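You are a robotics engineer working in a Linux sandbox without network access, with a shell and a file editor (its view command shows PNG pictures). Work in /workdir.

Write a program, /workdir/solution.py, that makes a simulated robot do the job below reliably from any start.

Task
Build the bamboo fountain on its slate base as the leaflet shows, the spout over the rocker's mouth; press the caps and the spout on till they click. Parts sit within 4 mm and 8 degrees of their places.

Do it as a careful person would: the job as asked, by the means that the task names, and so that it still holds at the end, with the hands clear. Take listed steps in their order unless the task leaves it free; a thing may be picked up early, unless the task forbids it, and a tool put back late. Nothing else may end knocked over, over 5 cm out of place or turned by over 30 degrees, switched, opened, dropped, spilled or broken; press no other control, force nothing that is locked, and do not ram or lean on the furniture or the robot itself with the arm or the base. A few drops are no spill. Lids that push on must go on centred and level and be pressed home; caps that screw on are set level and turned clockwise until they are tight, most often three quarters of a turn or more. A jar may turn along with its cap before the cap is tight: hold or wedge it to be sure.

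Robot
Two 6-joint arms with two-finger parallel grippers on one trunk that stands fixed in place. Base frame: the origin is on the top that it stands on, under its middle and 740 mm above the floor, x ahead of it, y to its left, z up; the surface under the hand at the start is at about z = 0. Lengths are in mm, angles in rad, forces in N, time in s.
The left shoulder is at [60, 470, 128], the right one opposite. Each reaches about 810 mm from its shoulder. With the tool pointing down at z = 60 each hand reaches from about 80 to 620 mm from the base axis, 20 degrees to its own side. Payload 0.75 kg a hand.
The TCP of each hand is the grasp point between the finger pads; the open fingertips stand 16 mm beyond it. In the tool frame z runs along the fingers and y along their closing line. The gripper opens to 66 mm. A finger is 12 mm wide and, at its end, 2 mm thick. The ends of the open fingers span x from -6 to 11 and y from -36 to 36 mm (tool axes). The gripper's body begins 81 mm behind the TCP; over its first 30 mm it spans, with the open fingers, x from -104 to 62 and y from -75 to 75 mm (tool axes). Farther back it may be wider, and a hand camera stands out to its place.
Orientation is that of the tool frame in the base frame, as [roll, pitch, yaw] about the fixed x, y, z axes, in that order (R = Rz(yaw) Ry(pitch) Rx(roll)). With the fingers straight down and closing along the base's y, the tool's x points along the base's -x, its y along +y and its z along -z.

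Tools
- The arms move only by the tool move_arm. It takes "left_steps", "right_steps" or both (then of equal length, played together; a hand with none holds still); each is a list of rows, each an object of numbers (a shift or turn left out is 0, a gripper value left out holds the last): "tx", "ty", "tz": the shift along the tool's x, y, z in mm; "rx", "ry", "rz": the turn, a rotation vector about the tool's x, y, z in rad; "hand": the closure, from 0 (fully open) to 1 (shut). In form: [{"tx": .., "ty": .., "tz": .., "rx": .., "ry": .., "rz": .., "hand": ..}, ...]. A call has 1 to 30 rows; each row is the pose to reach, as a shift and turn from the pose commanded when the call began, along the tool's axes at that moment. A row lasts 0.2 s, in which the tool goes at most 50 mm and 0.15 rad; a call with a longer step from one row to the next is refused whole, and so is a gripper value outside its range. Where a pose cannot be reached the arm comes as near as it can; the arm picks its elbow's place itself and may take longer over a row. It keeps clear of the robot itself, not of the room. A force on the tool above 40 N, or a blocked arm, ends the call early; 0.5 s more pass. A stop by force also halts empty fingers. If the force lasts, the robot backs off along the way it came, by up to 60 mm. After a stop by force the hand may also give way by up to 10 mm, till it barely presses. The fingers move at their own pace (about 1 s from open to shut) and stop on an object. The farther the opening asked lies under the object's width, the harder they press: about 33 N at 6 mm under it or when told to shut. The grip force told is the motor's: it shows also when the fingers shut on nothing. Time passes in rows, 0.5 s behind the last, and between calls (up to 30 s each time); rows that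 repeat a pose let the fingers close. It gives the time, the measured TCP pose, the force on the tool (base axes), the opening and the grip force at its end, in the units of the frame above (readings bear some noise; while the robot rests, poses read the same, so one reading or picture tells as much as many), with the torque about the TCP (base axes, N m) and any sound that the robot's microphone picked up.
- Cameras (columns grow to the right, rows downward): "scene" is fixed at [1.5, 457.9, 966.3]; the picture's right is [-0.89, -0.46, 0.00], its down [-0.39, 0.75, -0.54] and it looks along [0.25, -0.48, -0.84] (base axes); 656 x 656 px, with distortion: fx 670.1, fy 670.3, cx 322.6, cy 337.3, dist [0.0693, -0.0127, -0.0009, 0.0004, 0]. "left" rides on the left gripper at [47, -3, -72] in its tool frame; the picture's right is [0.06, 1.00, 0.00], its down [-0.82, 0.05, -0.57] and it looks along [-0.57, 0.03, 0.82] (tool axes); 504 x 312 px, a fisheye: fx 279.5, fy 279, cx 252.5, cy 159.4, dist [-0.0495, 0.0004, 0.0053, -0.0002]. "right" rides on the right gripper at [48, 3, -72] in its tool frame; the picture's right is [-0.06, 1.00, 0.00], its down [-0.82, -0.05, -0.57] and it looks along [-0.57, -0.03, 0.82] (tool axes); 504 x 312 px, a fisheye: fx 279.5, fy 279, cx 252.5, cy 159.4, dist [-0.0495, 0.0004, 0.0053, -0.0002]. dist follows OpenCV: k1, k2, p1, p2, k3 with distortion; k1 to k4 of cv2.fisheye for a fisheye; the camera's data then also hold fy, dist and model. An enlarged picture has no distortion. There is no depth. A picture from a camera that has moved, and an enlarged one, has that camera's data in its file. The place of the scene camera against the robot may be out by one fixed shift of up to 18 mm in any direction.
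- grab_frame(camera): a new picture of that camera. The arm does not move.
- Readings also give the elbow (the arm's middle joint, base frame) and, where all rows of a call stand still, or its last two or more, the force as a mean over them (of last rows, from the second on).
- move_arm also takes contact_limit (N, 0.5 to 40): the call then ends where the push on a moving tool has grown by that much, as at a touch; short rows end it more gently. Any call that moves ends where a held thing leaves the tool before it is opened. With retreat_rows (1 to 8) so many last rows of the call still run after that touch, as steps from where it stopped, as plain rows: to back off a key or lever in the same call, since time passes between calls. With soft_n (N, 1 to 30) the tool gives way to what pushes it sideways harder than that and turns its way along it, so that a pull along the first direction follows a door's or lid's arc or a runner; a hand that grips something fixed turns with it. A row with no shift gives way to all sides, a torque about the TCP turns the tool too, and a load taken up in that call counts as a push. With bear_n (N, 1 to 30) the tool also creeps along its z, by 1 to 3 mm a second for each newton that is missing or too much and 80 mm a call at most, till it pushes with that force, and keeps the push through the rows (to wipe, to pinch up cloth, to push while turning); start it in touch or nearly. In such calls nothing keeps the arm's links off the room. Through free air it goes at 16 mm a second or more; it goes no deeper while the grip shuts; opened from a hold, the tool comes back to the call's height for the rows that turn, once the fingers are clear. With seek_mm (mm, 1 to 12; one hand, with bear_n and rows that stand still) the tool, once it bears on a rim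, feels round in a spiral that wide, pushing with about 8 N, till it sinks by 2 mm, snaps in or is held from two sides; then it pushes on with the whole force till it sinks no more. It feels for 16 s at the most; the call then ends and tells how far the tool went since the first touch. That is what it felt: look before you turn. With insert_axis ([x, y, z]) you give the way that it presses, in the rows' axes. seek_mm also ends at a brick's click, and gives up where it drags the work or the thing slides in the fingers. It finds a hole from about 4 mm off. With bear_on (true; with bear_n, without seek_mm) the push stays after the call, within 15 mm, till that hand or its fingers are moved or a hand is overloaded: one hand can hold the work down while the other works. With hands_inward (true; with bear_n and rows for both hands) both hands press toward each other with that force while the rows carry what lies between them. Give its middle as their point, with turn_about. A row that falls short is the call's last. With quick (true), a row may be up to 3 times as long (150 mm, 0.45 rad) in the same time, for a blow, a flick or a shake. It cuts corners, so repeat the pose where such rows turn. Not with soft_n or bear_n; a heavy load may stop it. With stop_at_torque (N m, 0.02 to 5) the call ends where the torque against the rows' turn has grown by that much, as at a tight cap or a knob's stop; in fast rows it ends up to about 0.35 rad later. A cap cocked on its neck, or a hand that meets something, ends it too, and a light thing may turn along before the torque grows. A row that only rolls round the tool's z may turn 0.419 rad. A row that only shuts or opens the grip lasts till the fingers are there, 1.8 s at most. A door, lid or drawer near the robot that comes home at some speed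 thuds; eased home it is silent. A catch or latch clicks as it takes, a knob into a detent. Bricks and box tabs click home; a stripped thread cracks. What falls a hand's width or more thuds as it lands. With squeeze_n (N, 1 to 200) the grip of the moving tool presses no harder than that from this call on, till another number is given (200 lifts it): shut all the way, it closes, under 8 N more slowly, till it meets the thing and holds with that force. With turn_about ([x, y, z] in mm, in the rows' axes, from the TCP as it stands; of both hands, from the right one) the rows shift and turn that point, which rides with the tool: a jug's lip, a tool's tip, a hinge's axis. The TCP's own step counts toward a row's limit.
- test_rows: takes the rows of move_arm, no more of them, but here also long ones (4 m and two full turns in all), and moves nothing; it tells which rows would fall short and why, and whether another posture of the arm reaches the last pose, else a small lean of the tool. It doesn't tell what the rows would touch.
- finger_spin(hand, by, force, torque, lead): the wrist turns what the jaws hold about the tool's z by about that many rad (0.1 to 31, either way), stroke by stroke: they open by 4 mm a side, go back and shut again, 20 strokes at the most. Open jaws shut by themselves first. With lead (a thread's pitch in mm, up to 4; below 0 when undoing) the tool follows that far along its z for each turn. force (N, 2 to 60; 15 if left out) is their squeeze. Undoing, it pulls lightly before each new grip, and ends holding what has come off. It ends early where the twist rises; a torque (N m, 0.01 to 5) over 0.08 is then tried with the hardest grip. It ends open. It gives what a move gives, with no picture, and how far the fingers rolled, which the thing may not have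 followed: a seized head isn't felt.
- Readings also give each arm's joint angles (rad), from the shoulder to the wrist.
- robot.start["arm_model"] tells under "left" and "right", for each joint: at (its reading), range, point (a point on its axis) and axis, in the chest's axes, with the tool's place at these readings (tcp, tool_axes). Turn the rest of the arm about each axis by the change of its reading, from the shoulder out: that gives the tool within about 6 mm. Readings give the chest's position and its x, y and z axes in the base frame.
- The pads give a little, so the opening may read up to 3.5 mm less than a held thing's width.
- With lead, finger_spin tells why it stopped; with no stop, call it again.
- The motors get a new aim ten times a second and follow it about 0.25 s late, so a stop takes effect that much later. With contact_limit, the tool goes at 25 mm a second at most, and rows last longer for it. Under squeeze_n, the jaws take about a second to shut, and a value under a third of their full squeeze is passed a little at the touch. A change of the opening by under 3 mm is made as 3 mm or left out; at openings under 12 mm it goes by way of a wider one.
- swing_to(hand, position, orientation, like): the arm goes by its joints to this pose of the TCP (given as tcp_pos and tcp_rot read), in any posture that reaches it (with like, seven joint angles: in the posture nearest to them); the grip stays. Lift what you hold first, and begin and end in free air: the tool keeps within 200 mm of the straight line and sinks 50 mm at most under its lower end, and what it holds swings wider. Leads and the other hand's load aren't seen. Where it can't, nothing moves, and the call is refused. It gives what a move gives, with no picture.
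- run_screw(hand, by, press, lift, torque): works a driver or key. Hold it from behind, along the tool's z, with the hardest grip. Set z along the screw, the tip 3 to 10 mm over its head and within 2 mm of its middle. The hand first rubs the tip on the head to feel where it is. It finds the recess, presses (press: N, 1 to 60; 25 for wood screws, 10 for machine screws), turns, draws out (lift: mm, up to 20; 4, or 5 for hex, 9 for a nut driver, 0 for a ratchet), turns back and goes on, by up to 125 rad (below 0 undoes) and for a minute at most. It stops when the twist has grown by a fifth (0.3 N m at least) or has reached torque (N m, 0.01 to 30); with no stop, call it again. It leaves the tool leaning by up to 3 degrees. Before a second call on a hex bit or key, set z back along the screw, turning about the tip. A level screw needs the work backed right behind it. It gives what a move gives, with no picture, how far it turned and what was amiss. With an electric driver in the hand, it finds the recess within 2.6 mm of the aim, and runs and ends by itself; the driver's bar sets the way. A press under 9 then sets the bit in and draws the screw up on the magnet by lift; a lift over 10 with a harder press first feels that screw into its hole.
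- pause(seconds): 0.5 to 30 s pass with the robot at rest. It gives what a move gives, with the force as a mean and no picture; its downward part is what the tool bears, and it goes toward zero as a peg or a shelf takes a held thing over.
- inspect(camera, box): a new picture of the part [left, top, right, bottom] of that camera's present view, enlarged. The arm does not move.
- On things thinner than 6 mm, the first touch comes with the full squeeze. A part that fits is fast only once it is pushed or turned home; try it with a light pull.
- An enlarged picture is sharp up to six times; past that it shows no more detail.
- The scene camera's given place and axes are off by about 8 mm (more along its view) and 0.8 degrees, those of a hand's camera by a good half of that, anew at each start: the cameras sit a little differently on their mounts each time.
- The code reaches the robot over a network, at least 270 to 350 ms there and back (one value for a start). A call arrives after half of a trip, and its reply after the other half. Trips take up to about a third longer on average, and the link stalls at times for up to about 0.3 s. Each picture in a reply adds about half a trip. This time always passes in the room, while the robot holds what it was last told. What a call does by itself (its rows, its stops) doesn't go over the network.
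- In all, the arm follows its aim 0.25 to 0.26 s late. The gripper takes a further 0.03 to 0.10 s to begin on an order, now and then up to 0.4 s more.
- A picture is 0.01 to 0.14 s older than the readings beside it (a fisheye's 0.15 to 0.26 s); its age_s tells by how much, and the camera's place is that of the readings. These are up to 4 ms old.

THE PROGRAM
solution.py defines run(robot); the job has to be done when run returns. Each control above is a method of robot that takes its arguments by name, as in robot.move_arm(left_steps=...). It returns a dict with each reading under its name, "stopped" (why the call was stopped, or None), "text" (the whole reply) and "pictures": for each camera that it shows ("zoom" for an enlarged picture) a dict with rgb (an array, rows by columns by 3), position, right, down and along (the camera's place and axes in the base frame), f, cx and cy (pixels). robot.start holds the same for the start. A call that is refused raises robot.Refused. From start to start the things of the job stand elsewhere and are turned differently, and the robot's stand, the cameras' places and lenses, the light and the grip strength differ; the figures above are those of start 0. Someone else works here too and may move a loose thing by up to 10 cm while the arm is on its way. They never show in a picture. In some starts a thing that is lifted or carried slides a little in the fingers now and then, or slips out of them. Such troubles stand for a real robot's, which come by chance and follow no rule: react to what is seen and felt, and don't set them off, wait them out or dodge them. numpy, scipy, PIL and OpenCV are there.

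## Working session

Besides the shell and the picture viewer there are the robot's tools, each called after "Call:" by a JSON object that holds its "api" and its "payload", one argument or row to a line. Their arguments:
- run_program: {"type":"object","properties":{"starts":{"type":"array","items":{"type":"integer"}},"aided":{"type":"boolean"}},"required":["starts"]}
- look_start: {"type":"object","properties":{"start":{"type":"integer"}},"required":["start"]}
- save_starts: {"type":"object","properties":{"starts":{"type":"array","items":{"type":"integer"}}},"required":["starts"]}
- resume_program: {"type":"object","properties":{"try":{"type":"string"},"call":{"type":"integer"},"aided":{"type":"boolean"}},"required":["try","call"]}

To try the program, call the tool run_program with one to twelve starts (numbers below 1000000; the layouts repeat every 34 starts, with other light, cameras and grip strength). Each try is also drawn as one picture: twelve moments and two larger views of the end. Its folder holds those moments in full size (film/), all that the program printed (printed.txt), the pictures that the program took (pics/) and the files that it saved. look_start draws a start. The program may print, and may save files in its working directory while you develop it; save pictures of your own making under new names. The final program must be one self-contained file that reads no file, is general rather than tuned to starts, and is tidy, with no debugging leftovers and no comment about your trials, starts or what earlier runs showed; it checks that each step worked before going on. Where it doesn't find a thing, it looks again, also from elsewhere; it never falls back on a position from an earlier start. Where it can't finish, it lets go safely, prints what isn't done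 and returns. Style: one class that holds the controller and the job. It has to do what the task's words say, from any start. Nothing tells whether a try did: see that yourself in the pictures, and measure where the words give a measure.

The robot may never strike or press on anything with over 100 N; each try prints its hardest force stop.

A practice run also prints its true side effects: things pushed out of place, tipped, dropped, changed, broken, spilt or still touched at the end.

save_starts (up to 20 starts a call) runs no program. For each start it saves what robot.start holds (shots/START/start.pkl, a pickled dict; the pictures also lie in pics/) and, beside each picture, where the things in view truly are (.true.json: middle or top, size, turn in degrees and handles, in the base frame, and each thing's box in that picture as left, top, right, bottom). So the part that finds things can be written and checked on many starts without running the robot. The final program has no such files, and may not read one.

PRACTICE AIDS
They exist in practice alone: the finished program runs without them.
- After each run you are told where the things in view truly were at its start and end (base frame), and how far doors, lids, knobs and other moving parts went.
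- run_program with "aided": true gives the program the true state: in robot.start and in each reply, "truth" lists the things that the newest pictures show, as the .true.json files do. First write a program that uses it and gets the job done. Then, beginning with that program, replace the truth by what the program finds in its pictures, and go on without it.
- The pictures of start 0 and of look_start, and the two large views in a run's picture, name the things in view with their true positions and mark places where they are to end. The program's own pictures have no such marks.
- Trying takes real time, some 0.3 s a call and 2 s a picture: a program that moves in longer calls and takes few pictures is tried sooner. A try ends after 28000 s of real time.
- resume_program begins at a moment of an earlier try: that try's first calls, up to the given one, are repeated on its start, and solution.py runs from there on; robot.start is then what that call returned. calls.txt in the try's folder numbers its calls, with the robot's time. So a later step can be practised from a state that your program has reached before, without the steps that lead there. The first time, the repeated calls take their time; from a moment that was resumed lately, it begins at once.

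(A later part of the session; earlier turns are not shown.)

```bash
cd /workdir && cat src/e_arm.py src/f_look.py
```

```text
# ---------------------------------------------------------------- the controller and the job

Setback = RuntimeError
ROW_KEYS = ("tx", "ty", "tz", "rx", "ry", "rz")
CRUISE_HEIGHT = 185


class FountainBuilder:
    """Finds the parts, plans grips for them and builds the fountain, checking each step with the cameras."""

    def __init__(self, robot):
        self.robot = robot
        self.random = np.random.default_rng(1)
        self.lenses = robot.start["pictures"]
        self.arms = [self.new_arm(side) for side in ("left", "right")]
        self.note(robot.start)
        for arm in self.arms:
            arm.command = arm.q.copy()
            arm.lens = inv(arm.read) @ camera_pose(self.lenses[arm.side])
        self.scene_fix = np.eye(4)
        self.balance = {}
        self.table_ends = np.array([-530.0, 530.0])
        self.floor = 165
        self.base = None
        self.things = []

    def new_arm(self, side):
        model = self.robot.start["arm_model"][side]
        way = np.sign(model["axis"][0][2])
        return Bag(side=side, shoulder=np.add(model["point"][1], self.robot.start["chest position"]),
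                   signs=np.array([way, 1, 1, way, 1, way]), errors=np.zeros(len(ARM_ERRORS)), spread=spread_of(ARM_ERRORS),
                   sights=[], trim=np.eye(4), lead=np.array([-STICTION, STICTION]), heading=np.zeros(6), held=None, grip=None)

    def other(self, arm):
        return self.arms[arm is self.arms[0]]

    # ------------------------------------------------------------ where the robot is

    def note(self, reply):
        for arm in self.arms:
            roll, pitch, yaw = reply[arm.side + "_tcp_rot"]
            arm.read = pose(reply[arm.side + "_tcp_pos"], rot(yaw * Z) @ rot(pitch * Y) @ rot(roll * X))
            arm.q = np.delete(reply[arm.side + "_joint angles"], 2) * arm.signs
            arm.opening = reply[arm.side + "_opening"]
        self.reply = reply
        return reply

    def tool(self, arm, q=None):
        """The tool's true pose, as far as it is known."""
        return arm.trim @ true_tool(arm.shoulder, arm.q if q is None else q, arm.errors)

    def rough_postures(self, arm, tools):
        """Joint readings for many true tool poses, leaving the joints' flex aside."""
        return backward(np.zeros(3), inv(stand(arm.shoulder, arm.errors)) @ tools) - arm.errors[:6]

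    def posture(self, arm, tool):
        """Joint readings at which the tool truly has this pose, or None."""
        q = bent = backward(np.zeros(3), inv(arm.trim @ stand(arm.shoulder, arm.errors)) @ tool)
        if np.isnan(bent).any():
            return None
        for _ in range(3):
            q = bent - bending(q, arm.errors)
        return q if within_limits(q, 0.04) else None

    def links(self, arm, q):
        frames, foot = chain(np.zeros(3), q + bending(q, arm.errors)), arm.trim @ stand(arm.shoulder, arm.errors)
        return foot @ frames.upper, foot @ frames.lower, foot @ frames.tool

    def arm_bodies(self, arm, q=None, opening=None):
        upper, lower, tool = self.links(arm, arm.q if q is None else q)
        fingers = [(form, tool @ T, margin) for T in finger_poses(arm.opening if opening is None else opening)
                   for form, margin in ((FINGERTIP, 1.5), (FINGER_ROOT, 3))]
        return [(UPPER_LINK, upper, 8), (LOWER_LINK, lower, 8), (WRIST, tool, 6), (PALM, tool, 5)] + fingers

    def fixtures(self):
        feet = [apply(stand(arm.shoulder, arm.errors), np.zeros(3)) * [1, 1, 0] for arm in self.arms]
        return [(PLINTH, pose(foot), 3) for foot in feet] + [(MAST, pose(np.mean(feet, 0) - 60 * X), 8)]

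    def standing(self, *without):
        """The things that rest somewhere, as obstacles."""
        left_out = [id(thing) for thing in without] + [id(arm.held) for arm in self.arms]
        return [(thing.kind.form, thing.T, 12 if thing.kind is LEAFLET else 0) for thing in self.things if id(thing) not in left_out]

    def obstacles(self, *without):
        """All that the arms must not touch; what lies beyond the table's ends counts as a wall."""
        walls = [(SLAB_OF_ROOM, pose(y * Y, rot(np.sign(y) * np.pi / 2 * X)), 0) for y in self.table_ends]
        return self.standing(*without) + self.fixtures() + walls + [(SLAB_OF_ROOM, pose(self.floor * Z), 0)]

    def gap(self, arm, q, opening, obstacles, limit=12, laden=False):
        """Free room round an arm in a posture, up to a limit."""
        upper, lower, tool = self.links(arm, q)
        points, margins = hand_points(opening)
        outlying = apply(tool, points[(np.hypot(points[:, 0], points[:, 1]) > 62) | (points[:, 2] > 10)])
        own = clearance(outlying, 0, [(UPPER_LINK, upper, 15), (LOWER_LINK, lower, 3)], 5)
        points = [apply(tool, points), apply(upper, UPPER_BEADS[:, :3]), apply(lower, LOWER_BEADS[:, :3]), apply(tool, [-165 * Z])]
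        margins = [margins, UPPER_BEADS[:, 3], LOWER_BEADS[:, 3], 45]
        if laden and arm.held:
            points.append(apply(tool @ arm.grip, arm.held.kind.skin))
            margins.append(np.ones(len(points[-1])))
        return own if own < 0 else clearance(np.vstack(points), np.hstack(margins), obstacles, limit)

    # ------------------------------------------------------------ moving

    def play(self, arm, commands, opening=None):
        """Sends commanded postures as rows."""
        commands = list(subdivided([arm.command, *commands], 43)[1:]) + [commands[-1]]
        hand = {} if opening is None else {"hand": float(np.clip(1 - opening / SPAN, 0, 1))}
        for first in range(0, len(commands), 30):
            batch, undo = commands[first:first + 30], inv(forward(arm.shoulder, arm.command))
            rows = [dict(zip(ROW_KEYS, map(float, untwist(undo @ forward(arm.shoulder, q)))), **hand) for q in batch]
            reply = self.note(self.robot.move_arm(**{arm.side + "_steps": rows}))
            arm.command = arm.q.copy() if reply["stopped"] else batch[-1]
            self.dev_reply(arm)  #dev
            if reply["stopped"]:
                raise Setback(f"the {arm.side} arm stopped: {reply['stopped']}")

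    def command_for(self, arm, q, heading):
        """The command under which the soft joints come to rest at q, each from the way that it is heading."""
        return q - SAG * weight_torques(q) + arm.lead.mean(0) + heading * (arm.lead[1] - arm.lead[0]) / 2

    def follow(self, arm, path, pace=34, opening=None, free=True):
        """Moves along a path of postures; in free air it also learns how far the joints trail."""
        start = before = arm.q
        commands = []
        for q in paced([start, *path], pace):
            moving = np.abs(q - before) > 3e-4
            arm.heading = np.where(moving, np.sign(q - before), arm.heading if commands else 0)
            before = np.where(moving, q, before)
            commands.append(self.command_for(arm, q, arm.heading))
        self.play(arm, commands, opening)
        if free:
            miss = (path[-1] - arm.q) * (arm.heading != 0)
            arm.lead += miss * (0.35 + 0.15 * np.outer([-1, 1], arm.heading) * (np.abs(miss) < 0.012))

    def line(self, arm, start, end, step=15):
        """Postures along a straight line between two tool poses, as far as the arm reaches."""
        change = untwist(inv(start) @ end)
        count = int(max(np.linalg.norm(change[:3]), 200 * np.linalg.norm(change[3:])) / step) + 1
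        postures = (self.posture(arm, start @ twist(change * k / count)) for k in range(1, count + 1))
        path = list(itertools.takewhile(lambda q: q is not None, postures))
        return path, len(path) == count

    def slide(self, arm, tool, pace=20, opening=None, free=True):
        path, whole = self.line(arm, self.tool(arm), tool)
        if not whole:
            raise Setback(f"the {arm.side} arm cannot reach")
        self.follow(arm, path, pace, opening, free)

    def settle(self, arm, tool, point=PAD, tolerance=0.5):
        """Brings a point of the tool frame to its place; the light wrist joints make up the last bit."""
        goal = self.posture(arm, tool)
        if goal is None:
            raise Setback(f"the {arm.side} arm cannot reach")
        for _ in range(7):
            now = self.tool(arm)
            miss = apply(tool, point) - apply(now, point)
            self.dev_miss.append(np.round(miss, 1).tolist())  #dev
            if np.linalg.norm(miss * [1, 1, 0.35]) < tolerance and np.linalg.norm(rotvec(inv(now) @ tool)) < 0.015:
                break
            step = goal - arm.q
            still = (np.abs(step) < 0.0025) & (np.arange(6) < 3)
            frames = chain(np.zeros(3), arm.q + arm.errors[:6])
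            rates = np.hstack([np.cross(frames.axes, apply(frames.tool, point) - frames.pivots) * [1, 1, 0.3], 50 * frames.axes]).T
            step[3:] += np.linalg.lstsq(rates[:, 3:], rates @ (step * still), rcond=None)[0]
            self.follow(arm, [arm.q + step * ~still])

    def climb(self, arm, q, opening, obstacles):
        """Postures straight up from q till hand and load are above all that stands on the table."""
        tool = self.tool(arm, q)
        lowest = apply(tool, hand_points(opening)[0])[:, 2].min()
        if arm.held:
            lowest = min(lowest, apply(tool @ arm.grip, arm.held.kind.skin)[:, 2].min())
        if lowest > CRUISE_HEIGHT - 5:
            return [q]
        least = min(self.gap(arm, q, opening, obstacles, laden=True), 4) - 1
        path = self.line(arm, tool, raised(tool, CRUISE_HEIGHT - lowest), 25)[0]
        return [q, *itertools.takewhile(lambda p: self.gap(arm, p, opening, obstacles, laden=True) > least, path)]

    def route(self, arm, goal, opening):
        """A free path of postures to a goal: up, across and down."""
        obstacles = self.obstacles() + [(form, T, 25) for form, T, _ in self.arm_bodies(self.other(arm))]
        up, down = (self.climb(arm, q, opening, obstacles) for q in (arm.q, goal))
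        ends = [self.gap(arm, q, opening, obstacles, laden=True) for q in (up[-1], down[-1])]

        def free(path, least):
            postures = subdivided(path, 18)
            return all(self.gap(arm, q, opening, obstacles, laden=True) > least for q in self.random.permutation(postures))

        if stride(arm.q, goal) < 70 and free([arm.q, goal], 6):
            return [goal]
        for attempt in range(400):
            count = min(attempt, 1 + attempt % 2)
            scatter = min(0.1 + attempt / 150, 0.7)
            vias = np.linspace(up[-1], down[-1], count + 2)[1:-1] + scatter * self.random.normal([0, -0.7, 0, 0, 0, 0], 1, (count, 6))
            vias = np.clip(vias, JOINT_LOW + 0.05, JOINT_HIGH - 0.05)
            if free([up[-1], *vias, down[-1]], min(*ends, 12 if attempt < 200 else 5) - 2):
                return up[1:] + list(vias) + down[::-1]
        raise Setback(f"no free way for the {arm.side} arm")

    def travel(self, arm, goal, opening=None):
        if goal is None:
            raise Setback(f"the {arm.side} arm cannot reach")
        self.follow(arm, self.route(arm, goal, max(arm.opening, opening or 0)), opening=opening)

    def wake(self):
        """Lifts both hands, and makes their commanded poses known exactly."""
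        for arm in self.arms:
            tool = raised(arm.read, max(280 - arm.read[2, 3], 1))
            self.play(arm, [backward(arm.shoulder, tool)])
            self.note(self.robot.swing_to(hand=arm.side, position=tool[:3, 3].tolist(),
                                          orientation=self.robot.start[arm.side + "_tcp_rot"]))
            arm.command = backward(arm.shoulder, tool)

    # ------------------------------------------------------------ looking

    def camera(self, arm, q=None):
        """True pose of a hand's camera, or with no arm of the scene camera."""
        if arm is None:
            return self.scene_fix @ camera_pose(self.lenses["scene"])
        return true_camera(self.tool(arm, q), arm.lens, arm.errors)

    def native_pixels(self, arm, points, q=None):
        """Pixels of points in a camera's plain picture, and which of them lie inside it."""
        lens = self.lenses[arm.side if arm else "scene"]
        local = apply(inv(self.camera(arm, q)), points)
        off = np.hypot(local[:, 0], local[:, 1]) + 1e-9
        angle = np.arctan2(off, local[:, 2])
        radius = angle if arm else np.tan(np.minimum(angle, 0.95))
        pixels = lens["f"] * local[:, :2] * (radius * (1 + lens["dist"][0] * radius ** 2) / off)[:, None] + [lens["cx"], lens["cy"]]
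        return pixels, ((pixels > 0) & (pixels < np.array(lens["rgb"].shape[1::-1]) - 1)).all(1)

    def robot_bodies(self):
        return self.fixtures() + [body for arm in self.arms for body in self.arm_bodies(arm)]

    def look(self, arm, points, border=15):
        """An enlarged view of some points and a border round them, or None if the camera faces away."""
        name = arm.side if arm else "scene"
        pixels, inside = self.native_pixels(arm, np.vstack([np.add(points, border * way) for way in (X, -X, Y, -Y, Z, -Z)]))
        if not inside.any():
            return None
        size = np.array(self.lenses[name]["rgb"].shape[1::-1])
        low, high = np.clip(pixels.min(0), 0, size), np.clip(pixels.max(0), 0, size)
        side = int(np.clip((high - low).max(), size[0] / 6, size[1]))
        corner = np.clip((low + high - side) / 2, 0, size - side).astype(int)
        picture = self.robot.inspect(camera=name, box=np.append(corner, corner + side).tolist())["pictures"]["zoom"]
        lens = inv(arm.read) @ camera_pose(picture) if arm else camera_pose(picture)
        camera = true_camera(self.tool(arm), lens, arm.errors) if arm else self.scene_fix @ lens
        view = make_view(picture, camera, self.balance[name], self.robot_bodies())
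        view.arm, view.lens, view.q = arm, lens, arm and arm.q
        return view

    def table_spots(self, step=40, ends=None):
        low, high = self.table_ends if ends is None else ends
        return block(np.arange(0, 761, step), np.arange(low + 10, high, step), [0])

    def learn_table(self):
        """Learns the table's colour in each camera, as the white balance, and how far the table runs."""
        spots = self.table_spots(10, (-900, 900))
        for arm in (None, *self.arms):
            name = arm.side if arm else "scene"
            pixels, inside = self.native_pixels(arm, spots)
            colours = lookup(tints(self.lenses[name]["rgb"]), pixels[inside][None])[0]
            green = colours[(colours[:, 0] + colours[:, 1] < -0.15) & (colours[:, 0] < 0) & (colours[:, 2] > 4)]
            self.balance[name] = np.median(green, 0)
            if arm is None:
                table = spots[inside][np.linalg.norm((colours - self.balance[name]) * [1, 1, 0.08], axis=1) < 0.05]
                lanes, counts = np.unique(table[:, 1], return_counts=True)
                self.table_ends = np.array([min(lanes[counts > 8].min(), -530), max(lanes[counts > 8].max(), 530)])

    def viewpoints(self, arm, target, distances, elevations, count):
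        """Postures, free of obstacles, from which a hand's camera faces a point."""
        azimuth, elevation = self.random.uniform(-np.pi, np.pi, 4000), self.random.uniform(*elevations, 4000)
        sight = -np.stack([np.cos(azimuth) * np.cos(elevation), np.sin(azimuth) * np.cos(elevation), np.sin(elevation)], 1)
        across = np.cross(sight, self.random.normal(size=sight.shape))
        across /= np.linalg.norm(across, axis=1, keepdims=True)
        tools = np.tile(np.eye(4), (len(sight), 1, 1))
        tools[:, :3, :3] = np.stack([np.cross(across, sight), across, sight], 2) @ rot(GAZE * Y)
        tools[:, :3, 3] = target - sight * self.random.uniform(*distances, (len(sight), 1)) - tools[:, :3, :3] @ CAMERA_SEAT
        postures = self.rough_postures(arm, tools)
        obstacles, room = self.obstacles(), 12 if len(arm.sights) > 2 else 30
        easy = postures[(awkwardness(postures) < 0.6) & (tools[:, 2, 3] > CRUISE_HEIGHT)]
        return list(itertools.islice((q for q in easy if self.gap(arm, q, SPAN, obstacles, room) >= room), count))

    def watch(self, arm, points, busy=()):
        """Parks a hand where its camera sees some points, away from the other arm's coming postures
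        and out of the scene camera's sight of them."""
        worker, target = self.other(arm), np.mean(points, 0)
        keep_off = [body for q in busy for body in self.arm_bodies(worker, q)]
        screens = self.standing() + (self.arm_bodies(worker, busy[-1]) if len(busy) else [])
        scene_eye = self.camera(None)[:3, 3]

        def cost(q):
            eye = self.camera(arm, q)[:3, 3]
            return (4 * hidden(points, scene_eye, self.arm_bodies(arm, q)).mean() + 3 * hidden(points, eye, screens).mean()
                    + 3 * (1 - self.native_pixels(arm, points, q)[1].mean()) + 3 * hidden(points, eye, self.arm_bodies(arm, q)).mean()
                    + abs(unit((eye - target)[:2]) @ unit((scene_eye - target)[:2])) + np.linalg.norm(eye - target) / 400
                    + max(0, 330 - eye[1] * np.sign(arm.shoulder[1])) / 80 + (90 - self.gap(arm, q, SPAN, keep_off, 90)) / 6)

        far = np.linalg.norm(target - arm.shoulder)
        arm.trim = np.eye(4)
        choices = sorted(self.viewpoints(arm, target, (280, max(far, 550)), (0.2, 1.0), 60), key=cost)
        self.go_to_any(arm, [q for q in choices[:6] if cost(q) < cost(arm.q) - 0.7])

    def go_to_any(self, arm, postures):
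        """Moves an empty hand to the first of some postures to which a way is free."""
        for q in postures:
            if self.gap(arm, q, SPAN, self.arm_bodies(self.other(arm)), 40) >= 40:
                try:
                    path = self.route(arm, q, SPAN)
                except Setback:
                    continue
                self.follow(arm, path, opening=SPAN)
                return True
        return False

    # ------------------------------------------------------------ calibration

    def find_base(self):
        """Finds the slate base with the scene camera, and corrects that camera's pose by it."""
        middle = block(range(220, 441, 55), range(-250, 251, 50), [SLAB])
        most_shown = 0
        for _ in range(5):
            for arm in self.arms:
                self.watch(arm, middle, [self.other(arm).q])
            view = self.look(None, middle, 120)
            guesses = [T for _, T in self.proposals([view], [BASE])[:2]]
            if guesses:
                close = self.look(None, apply(guesses[0], BASE.form.points), 45)
                results = [fit([(close, BASE.form, ())], lambda x, T=T: [(close.lens @ twist(x[:6]), T @ twist(x[6:]))],
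                               spread_of([8, 8, 14], [0.014] * 3, [40, 40, 0.01, 1e-5, 1e-5, 0.2]), (30, 20, 12, 8, 4, 2, 2))
                           for T in guesses]
                best = max(results, key=lambda result: result.lines[0].match)
                (camera, T), line = best.poses[0], best.lines[0]
                self.dev_show("base", [close], best)  #dev
                shown = filled(close, camera, BASE.form, T, ())[0] * (line.match > 0.75)
                if shown > most_shown:
                    most_shown, self.base, self.scene_fix = shown, Bag(kind=BASE, T=T, built=True), camera @ inv(close.lens)
                    middle = apply(T, block(range(-140, 141, 40), range(-80, 81, 40), [SLAB]))
            if most_shown > 0.85:
                break
            for arm in self.arms:
                self.go_to_any(arm, self.viewpoints(arm, arm.shoulder * [4, 1, 0], (300, 450), (1.0, 1.5), 5))
        if self.base is None:
            raise Setback("the slate base was not found")
        self.things.append(self.base)

    def sight_base(self, arm):
        """Measures a hand camera's pose against the base, and refits the arm's errors to all such sights."""
        form, T = BASE.form, self.base.T
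        view = self.look(arm, apply(T, form.points), 25 if len(arm.sights) > 2 else 100)
        rates = derivative(lambda e: true_camera(true_tool(arm.shoulder, view.q, e), view.lens, e), arm.errors, ARM_ERRORS)
        spread = rates @ arm.spread @ rates.T + spread_of([2] * 3, [0.006] * 3)
        pairs = [(view, form, self.standing(self.base))]

        def poses(x):
            return [(view.camera @ twist(x), T)]

        for attempt in range(12):
            start = self.random.multivariate_normal(np.zeros(6), spread) * (attempt > 0)
            result = fit(pairs, poses, spread, (50, 35, 20, 12, 8, 4, 2)[3 * (len(arm.sights) > 3):], start)
            if result.lines[0].match > 0.7:
                break
        result = fit(pairs, poses, spread_of([100] * 3, [0.3] * 3), (3, 2, 2), result.x)
        self.dev_show("sight", [view], result)  #dev
        if result.lines[0].match > 0.7 and result.lines[0].shown > 0.4:
            weight = np.linalg.inv(result.spread + spread_of([0.4] * 3, [0.0012] * 3))
            arm.sights.append(Bag(q=view.q, lens=view.lens, camera=result.poses[0][0], weight=weight))
            self.refit_errors(arm)

    def refit_errors(self, arm):
        for _ in range(3):
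            information = np.diag(ARM_ERRORS ** -2.0)
            pull = -information @ arm.errors
            for sight in arm.sights:
                def camera(errors):
                    return true_camera(true_tool(arm.shoulder, sight.q, errors), sight.lens, errors)

                rates, miss = derivative(camera, arm.errors, ARM_ERRORS), untwist(inv(camera(arm.errors)) @ sight.camera)
                sight.misfit = miss @ sight.weight @ miss
                weight = sight.weight / np.sqrt(1 + sight.misfit / 25)
                information += rates.T @ weight @ rates
                pull += rates.T @ weight @ miss
            arm.spread = np.linalg.inv(information)
            arm.errors = arm.errors + arm.spread @ pull

    def calibrate(self, arm):
        """Learns an arm's errors by looking at the base from the postures that tell the most."""
        target = apply(self.base.T, SLAB * Z)
        choices = []
        for q in self.viewpoints(arm, target, (230, 520), (0.5, 1.55), 90):
            rates = derivative(lambda e: true_camera(true_tool(arm.shoulder, q, e), arm.lens, e), arm.errors, ARM_ERRORS)
            far = np.linalg.norm(self.camera(arm, q)[:3, 3] - target) / 300
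            choices.append((q, rates / np.repeat([0.6 * far ** 2, 0.002 * far], 3)[:, None]))
        for _ in range(30):
            if len(arm.sights) >= 11 or not choices:
                break
            choices.sort(key=lambda choice: np.linalg.slogdet(np.eye(6) + choice[1] @ arm.spread @ choice[1].T)[1])
            if self.go_to_any(arm, [choices.pop()[0]]):
                self.sight_base(arm)
        self.dev("calibrated", arm.side, [round(s.misfit) for s in arm.sights], arm.errors)  #dev
        if len(arm.sights) < 5:
            raise Setback(f"the {arm.side} hand's camera does not find the base")
        self.watch(arm, apply(self.base.T, oblong(240, 120, 40)))
```

```bash
cd /workdir && cat src/g_find.py src/h_plan.py
```

```text
    # ------------------------------------------------------------ finding things

    def level_at(self, kind, spot, rest):
        """Height of what a thing would rest on at a spot; an upright cane there stands in a hole."""
        for thing in self.things:
            if (thing.kind is BASE or thing.kind is HOLDER) and (np.abs(apply(inv(thing.T), spot)) < thing.kind.form.half)[:2].all():
                return CANE_FOOT if kind.name.endswith("cane") and rest[2, 2] > 0.9 else SLAB
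        return 0.0

    def on_table(self, spot):
        return spot is not None and -60 < spot[0] < 820 and self.table_ends[0] - 120 < spot[1] < self.table_ends[1] + 120

    def proposals(self, views, kinds):
        """Likely (kind, pose) pairs for the unexplained patches of colour in some views, the largest first."""
        found, tried = [], []
        for view, colour in itertools.product(views, sorted({kind.form.colour for kind in kinds})):
            for blob in blobs(view, colour, self.standing()):
                spot = on_level(view, blob.middle, 20)
                if not self.on_table(spot):
                    continue
                area = blob.area * (apply(inv(view.camera), spot)[2] / view.f) ** 2
                if any(view.arm is arm and colour == other and np.linalg.norm(spot - place) < 3 for arm, other, place in tried):
                    continue
                tried.append((view.arm, colour, spot))
                covers = [cover for kind in kinds if kind.form.colour == colour and 0.3 < area / kind.form.volume ** (2 / 3) < 14
                          for cover in self.covers(view, blob, kind)]
                covers.sort(key=lambda cover: -cover[0])
                found += [cover for cover in covers[:5] if cover[0] > 0.75 * covers[0][0]]
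        return [cover[1:] for cover in sorted(found, key=lambda cover: -cover[0])]

    def covers(self, view, blob, kind):
        """The best-covering poses of a kind over a blob, for each way that it can lie."""
        for rest in kind.rests + kind.tumbles:
            upright = abs(rest[2, 2]) > 0.99
            count = 24 if kind is SPOUT else 1 if upright and not kind.turns else 12
            height = apply(rest, kind.form.centre)[2]
            level = self.level_at(kind, on_level(view, blob.middle, height + SLAB / 2), rest)
            spot = on_level(view, blob.middle, height + level) - height * Z
            area, share, T = max((best_cover(view, blob, kind.form, pose(spot) @ spin(k * np.pi / 12) @ rest) for k in range(count)),
                                 key=lambda cover: cover[0])
            if share > 0.25:
                yield area, kind, T
                if count == 12 and not (upright and kind.turns == 2):
                    yield area, kind, nudged(T, [0, 0, 0, 0, 0, np.pi], apply(T, kind.form.centre))

    def cane_guesses(self, views, kinds):
        """Canes in those holes of the holder and the base over which the views show bamboo."""
        feet = [thing.T @ pose([*hole, CANE_FOOT]) for thing in self.things
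                for hole in (CANE_HOLES if thing.kind is BASE else HOLDER_HOLES if thing.kind is HOLDER else ())]
        canes = [kind for kind in kinds if kind.name.endswith("cane")]
        for T in feet if canes else ():
            shown, fill = np.array([filled(view, view.camera, CANES[-1].form, T, self.standing()) for view in views]).T
            if shown @ fill > 0.3 * shown.sum():
                yield from ((kind, T) for kind in canes)

    def examine(self, kind, T, views, itself=None, reaches=(9, 5, 3, 2), loose=False):
        """Fits a resting thing to views, and judges how well they bear it out."""
        form, others = kind.form, self.standing(itself)
        middle = apply(T, form.centre)
        shares = [(filled(view, view.camera, form, T, others)[0], view) for view in views]
        shares = [(share * min(view.f / np.linalg.norm(view.camera[:3, 3] - middle), 1.3), view) for share, view in shares if share > 0.25]
        views = []
        for _, view in sorted(shares, key=lambda pair: -pair[0]):
            if len(views) < 4 and all(angle_between(view.camera[:3, 3] - middle, other.camera[:3, 3] - middle) > 0.2 for other in views):
                views.append(view)
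        if not views:
            return Bag(kind=kind, T=T, fill=0, match=0, shown=0, worth=0, sure=False)
        spread = spread_of([12, 12, 12, 0.3, 0.3, 0.3] if loose else [12, 12, 1, 0.02, 0.02, 0.25], [1.2] * 3 * len(views))
        axis = T[:3, :3] @ kind.axis
        if kind is POST:
            spread[3:6, 3:6] += 0.1 * np.outer(axis, axis)
        elif kind.name.endswith("cane") or kind is SPOUT or kind is ROCKER:
            spread[3:6, 3:6] += 0.01 * np.eye(3)

        def poses(x):
            moved = nudged(T, x[:6], middle)
            return [(pose(shift) @ view.camera, moved) for view, shift in zip(views, x[6:].reshape(-1, 3))]

        result = fit([(view, form, others) for view in views], poses, spread, reaches)
        shown, fill = np.array([filled(view, camera, form, moved, others)
                                for view, (camera, moved) in zip(views, result.poses)]).T
        fill = shown @ fill / (shown.sum() + 1e-9)
        match = np.average([line.match for line in result.lines], weights=[line.seen + 1e-9 for line in result.lines])
        return Bag(kind=kind, T=result.poses[0][1], fill=fill, match=match, shown=shown.sum(), views=views, result=result,
                   worth=form.volume ** 0.5 * max(2 * fill - 1, 0.01) * match ** 2 * min(shown.sum(), 1.5) ** 0.3,
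                   sure=fill > 0.6 and match > 0.65 and shown.sum() > 0.45)

    def recognise(self, kinds, views):
        """Adds those of the wanted kinds that the views show to the known things; gives the kinds still missing."""
        missing = list(kinds)
        for _ in range(4):
            guesses = []
            wanted = list({kind.name: kind for kind in missing}.values())
            for kind, T in [*self.cane_guesses(views, wanted), *self.proposals(views, wanted)]:
                if not any(kind is other and alike(kind, T, U, 7, 0.3) for other, U in guesses):
                    guesses.append((kind, T))
            findings = sorted((self.examine(kind, T, views) for kind, T in guesses), key=lambda finding: -finding.worth)
            self.dev_findings(findings)  #dev
            count = len(missing)
            for finding in findings:
                kind = finding.kind
                if not finding.sure or not any(kind is other for other in missing):
                    continue
                if clearance(apply(finding.T, kind.form.filling), 0, [(form, T, 0) for form, T, _ in self.standing()], 1) < -4 \
                        and not self.in_hole(kind, finding.T):
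                    continue
                if self.examine(kind, finding.T, views, reaches=(2,)).sure:
                    self.things.append(Bag(kind=kind, T=finding.T, built=False))
                    missing.pop([kind is other for other in missing].index(True))
                    self.dev_found(finding)  #dev
            if len(missing) in (0, count):
                break
        return missing

    def in_hole(self, kind, T):
        """Whether an upright thing overlaps nothing but the board that it is stuck in."""
        points = apply(T, kind.form.filling)
        points = points[points[:, 2] > SLAB]
        return T[2, 2] > 0.9 and len(points) > 50 and clearance(points, 0, self.standing(), 1) > -3

    def scene_views(self, spots):
        """Enlarged views of the scene camera that cover some spots on the table."""
        low, high = spots.min(0), spots.max(0)
        counts = np.maximum(np.ceil((high - low)[:2] / 390), 1)
        size = (high - low)[:2] / counts
        tiles = [block(low[0] + size[0] * np.array([i, i + 0.5, i + 1]), low[1] + size[1] * np.array([j, j + 0.5, j + 1]), (0, 70))
                 for i in range(int(counts[0])) for j in range(int(counts[1]))]
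        return [view for view in (self.look(None, tile, 25) for tile in tiles) if view]

    def hand_views(self, spots, most):
        """Views of the hand cameras from above that cover as many of some spots as they can."""
        views, unseen = [], np.ones(len(spots), bool)
        for arm in self.arms:
            own = spots[:, 1] * np.sign(arm.shoulder[1]) > -40
            moved = False
            for _ in range(most):
                wanted = spots[unseen & own] + (SLAB + 3) * Z
                if len(wanted) < 0.03 * len(spots) + 1:
                    break
                screens = self.standing() + self.fixtures()

                def gain(q):
                    camera = self.camera(arm, q)
                    local = apply(inv(camera), wanted)
                    inside = (np.abs(local[:, :2]).max(1) < 0.62 * local[:, 2]) & (local[:, 2] < 520)
                    return (~hidden(wanted[inside], camera[:3, 3], screens + self.arm_bodies(arm, q, SPAN))).sum()

                arm.trim = np.eye(4)
                choices = sorted((q for target in self.random.choice(wanted, 8)
                                  for q in self.viewpoints(arm, target, (300, 430), (0.8, 1.55), 5)), key=gain)[::-1]
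                if not choices or gain(choices[0]) < 0.015 * len(spots) or not self.go_to_any(arm, choices[:5]):
                    break
                views.append(self.look(arm, apply(self.camera(arm), oblong(300, 300, 200))))
                inner = Bag(f=1.15 * views[-1].f, centre=views[-1].centre, size=views[-1].size)
                unseen &= ~visible(inner, views[-1].camera, spots + (SLAB + 3) * Z, screens)[1]
                moved = True
            if moved:
                self.watch(arm, apply(self.base.T, oblong(240, 120, 40)))
        return views

    def holder_views(self):
        """Views from both sides of the holder, whose canes may hide each other."""
        views = []
        for holder in [thing for thing in self.things if thing.kind is HOLDER]:
            target = apply(holder.T, 50 * Z)
            arm = min(self.arms, key=lambda arm: np.linalg.norm(arm.shoulder - target))
            choices = self.viewpoints(arm, target, (260, 380), (0.6, 1.1), 40)
            choices.sort(key=lambda q: self.tool(arm, q)[:3, 3] @ holder.T[:3, 1])
            for side in (choices[:5], choices[:-6:-1]):
                if self.go_to_any(arm, side):
                    views.append(self.look(arm, target[None], 130))
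        return [view for view in views if view]

    def search(self, kinds, near=None):
        """Looks for things, first round where they were last known to be, then all over the table."""
        spots = self.table_spots()
        areas = [spots] * 3 if near is None else [spots[np.linalg.norm((spots - near)[:, :2], axis=1) < 170]] * 2 + [spots] * 2
        views = []
        for area in areas:
            if kinds and len(area):
                views += self.hand_views(area, 6 if len(area) > 100 else 2) + self.scene_views(area)
                if kinds[0] is HOLDER and not self.recognise(kinds[:1], views):
                    kinds, views = kinds[1:], views + self.holder_views()
                self.dev_dump(kinds, views)  #dev
                kinds = self.recognise(kinds, views)
        return kinds

    def survey(self):
        self.learn_table()
        self.wake()
        self.find_base()
        self.find_leaflet()
        for arm in self.arms:
            self.calibrate(arm)
        self.search([HOLDER, *CANES, RAIL, COLUMN, COLLAR, STONE, BOWL, POST, POST, ROCKER, CAP, CAP, SPOUT])
        self.floor = 0

    def find_leaflet(self):
        """Finds the leaflet's board, which stands behind the base, so that the arms keep clear of it."""
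        view = self.look(None, block((450, 850), (-450, 0, 450), (0, 280)) + self.base.T[1, 3] * Y, 0)
        results = [fit([(view, LEAFLET.form, ())], lambda x, T=T: [(view.camera, T @ twist(x))],
                       spread_of([60, 60, 1, 0.003, 0.003, 0.2]), (60, 40, 25, 15, 8, 5))
                   for T in (pose(self.base.T[:3, 3] + [x, y, 0]) for x in (200, 270) for y in (-150, -75, 0, 75, 150))]
        best = max(results, key=lambda result: result.lines[0].match * result.lines[0].seen)
        self.dev_show("leaflet", [view], best)  #dev
        if best.lines[0].match > 0.25:
            self.things.append(Bag(kind=LEAFLET, T=best.poses[0][1], built=False))

    # ------------------------------------------------------------ planning

    def reach_costs(self, arm, tools, lift):
        """Costs of gripping or letting go at many tool poses, by the arm's postures there and on the ways out."""
        costs = np.full(tools.shape[:-2], np.inf)
        usable = (tools[..., 2, 2] < 0.05) & (np.abs(tools[..., 2, 1]) < 0.45)
        tools = tools[usable]
        ways = (tools, backed(tools, STANDOFF), raised(tools, lift))
        costs[usable] = (sum(share * awkwardness(self.rough_postures(arm, way)) for share, way in zip((0.6, 0.2, 0.3), ways))
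                         + 0.35 * np.arccos(np.clip(-tools[:, 2, 2], -1, 1)) ** 2 + 10 * tools[:, 2, 1] ** 2)
        return costs

    def room_at(self, arm, tool, width, lift, obstacles):
        """The cost of what is in the way of a grip at a tool pose, and the opening to come and go with."""
        ways = [tool, raised(tool, 7), backed(tool, 20), backed(tool, 45), backed(tool, STANDOFF), raised(tool, lift / 2), raised(tool, lift)]
        postures = [self.posture(arm, way) for way in ways]
        best = (np.inf, SPAN)
        for extra, cost in ((18, 0), (9, 0.7)) if all(q is not None for q in postures) else ():
            opening = min(width + extra, SPAN)
            if best[0] > cost and self.gap(arm, postures[0], opening, obstacles, 1) > -0.3:
                least = min(self.gap(arm, q, span, obstacles, 6) for q, span in zip(postures[1:], [opening] * 3 + [SPAN, width, width]))
                if least > 0:
                    best = min(best, (cost + (6 - least) ** 2 / 14, opening))
        return best

    def stops(self, part, goal):
        """Places where a part can be put down to be gripped anew, each with the depth that it goes in."""
        kind, found = part.kind, []
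        if kind.name.endswith("cane"):
            seats = [self.base.T @ pose([*hole, CANE_FOOT]) for hole in CANE_HOLES]
            found += [(T, SLAB - CANE_FOOT) for T in seats if not alike(kind, T, goal, 5, 1)
                      and clearance(apply(T, [30 * Z]), 0, self.standing(self.base), 12) >= 12]
        spots = self.table_spots(30)
        spots = spots[(spots[:, 0] > 90) & (spots[:, 1] > self.table_ends[0] + 130)]
        room, others = kind.form.radius + 30, self.standing(part) + self.fixtures()
        spots = [spot for spot in self.random.permutation(spots) if clearance((spot + 10 * Z)[None], 0, others, room) >= room]
        spots.sort(key=lambda spot: np.linalg.norm(spot - goal[:3, 3]) + self.random.uniform(0, 200))
        lying = abs(part.T[2, 2]) < 0.3 and kind is POST
        for spot, rest in itertools.product(spots[:25], [resting(kind.form, part.T[:3, :3])] if lying else kind.rests):
            count = 1 if not kind.turns and rest[2, 2] > 0.99 else 8
            found += [(pose(spot) @ spin(2 * np.pi * k / count) @ rest, 0) for k in range(count)]
        return found

    def plan(self, part, goal, step):
        """The next carry of a part: to its goal if one grip does that well, else to a stop on the way."""
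        kind, holds, obstacles = part.kind, grasps(part.kind, part.T), self.obstacles(part)
        hold_costs, hold_tools = np.array([hold.cost for hold in holds]), np.array([hold.tool for hold in holds])
        for arm in self.arms:
            arm.trim = np.eye(4)

        def place(T, entry, upright=0.0):
            poses = variants(kind, T)
            tools = poses[None] @ hold_tools[:, None]
            costs = np.array([self.reach_costs(arm, tools, entry + 25) for arm in self.arms])
            costs += hold_costs[:, None] / 2 + upright * (1 + tools[..., 2, 2]) + self.random.uniform(0, part.doubt, costs.shape)
            return Bag(T=T, entry=entry, poses=poses, tools=tools, costs=costs, best=costs.min(2).ravel(), openings={})

        def checked(spot, choice):
            """Whether the cheapest way to use a hold at a place has been checked for room; if not, it is now."""
            hand, hold = divmod(choice, len(holds))
            key = (hand, hold, spot.costs[hand, hold].argmin())
            if key in spot.openings:
                return True
            cost, spot.openings[key] = self.room_at(self.arms[hand], spot.tools[key], holds[hold].width, spot.entry + 25, obstacles)
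            spot.costs[key] += cost
            spot.best[choice] = spot.costs[hand, hold].min()
            return False

        def cheapest(a, b, bound=np.inf):
            while True:
                choice = (a.best + b.best).argmin()
                if a.best[choice] + b.best[choice] >= bound:
                    return np.inf, choice
                if checked(a, choice) and checked(b, choice):
                    return a.best[choice] + b.best[choice], choice

        source, target = place(part.T, 15), place(goal, step.entry, 4 if step.clicks else 0)
        (best, choice), end = cheapest(source, target), target
        if best > 3:
            stops = [place(T, entry) for T, entry in self.stops(part, goal)]
            for stop in sorted(stops, key=lambda stop: (source.best + stop.best).min() + (stop.best + target.best).min()):
                first, first_choice = cheapest(source, stop, best - 2.5)
                total = first + 2.5 + cheapest(target, stop, best - 2.5 - first)[0] if np.isfinite(first) else np.inf
                if total < best:
                    best, choice, end = total, first_choice, stop
            for stop in stops if np.isinf(best) else ():
                left_over = np.linalg.norm((stop.T - goal)[:2, 3] * [0.5, 1]) / 100 - 2 * stop.T[2, 2]
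                first, first_choice = cheapest(source, stop, best - left_over)
                if np.isfinite(first):
                    best, choice, end = first + left_over, first_choice, stop
        if np.isinf(best):
            raise Setback(f"no hand can take the {kind.name} where it lies")
        hand, hold = divmod(choice, len(holds))
        take, put = ((hand, hold, spot.costs[hand, hold].argmin()) for spot in (source, end))
        self.dev("PLAN", kind.name, self.arms[hand].side, "final" if end is target else end.T[:3, 3], "cost", best, "pad", apply(holds[hold].tool, PAD), "z", source.tools[take][:3, 2], end.tools[put][:3, 2], source.openings[take], end.openings[put])  #dev
        return Bag(arm=self.arms[hand], hold=holds[hold], start=source.poses[take[2]], take_opening=source.openings[take],
                   end=end.poses[put[2]], put_opening=end.openings[put], entry=end.entry, final=end is target)
```

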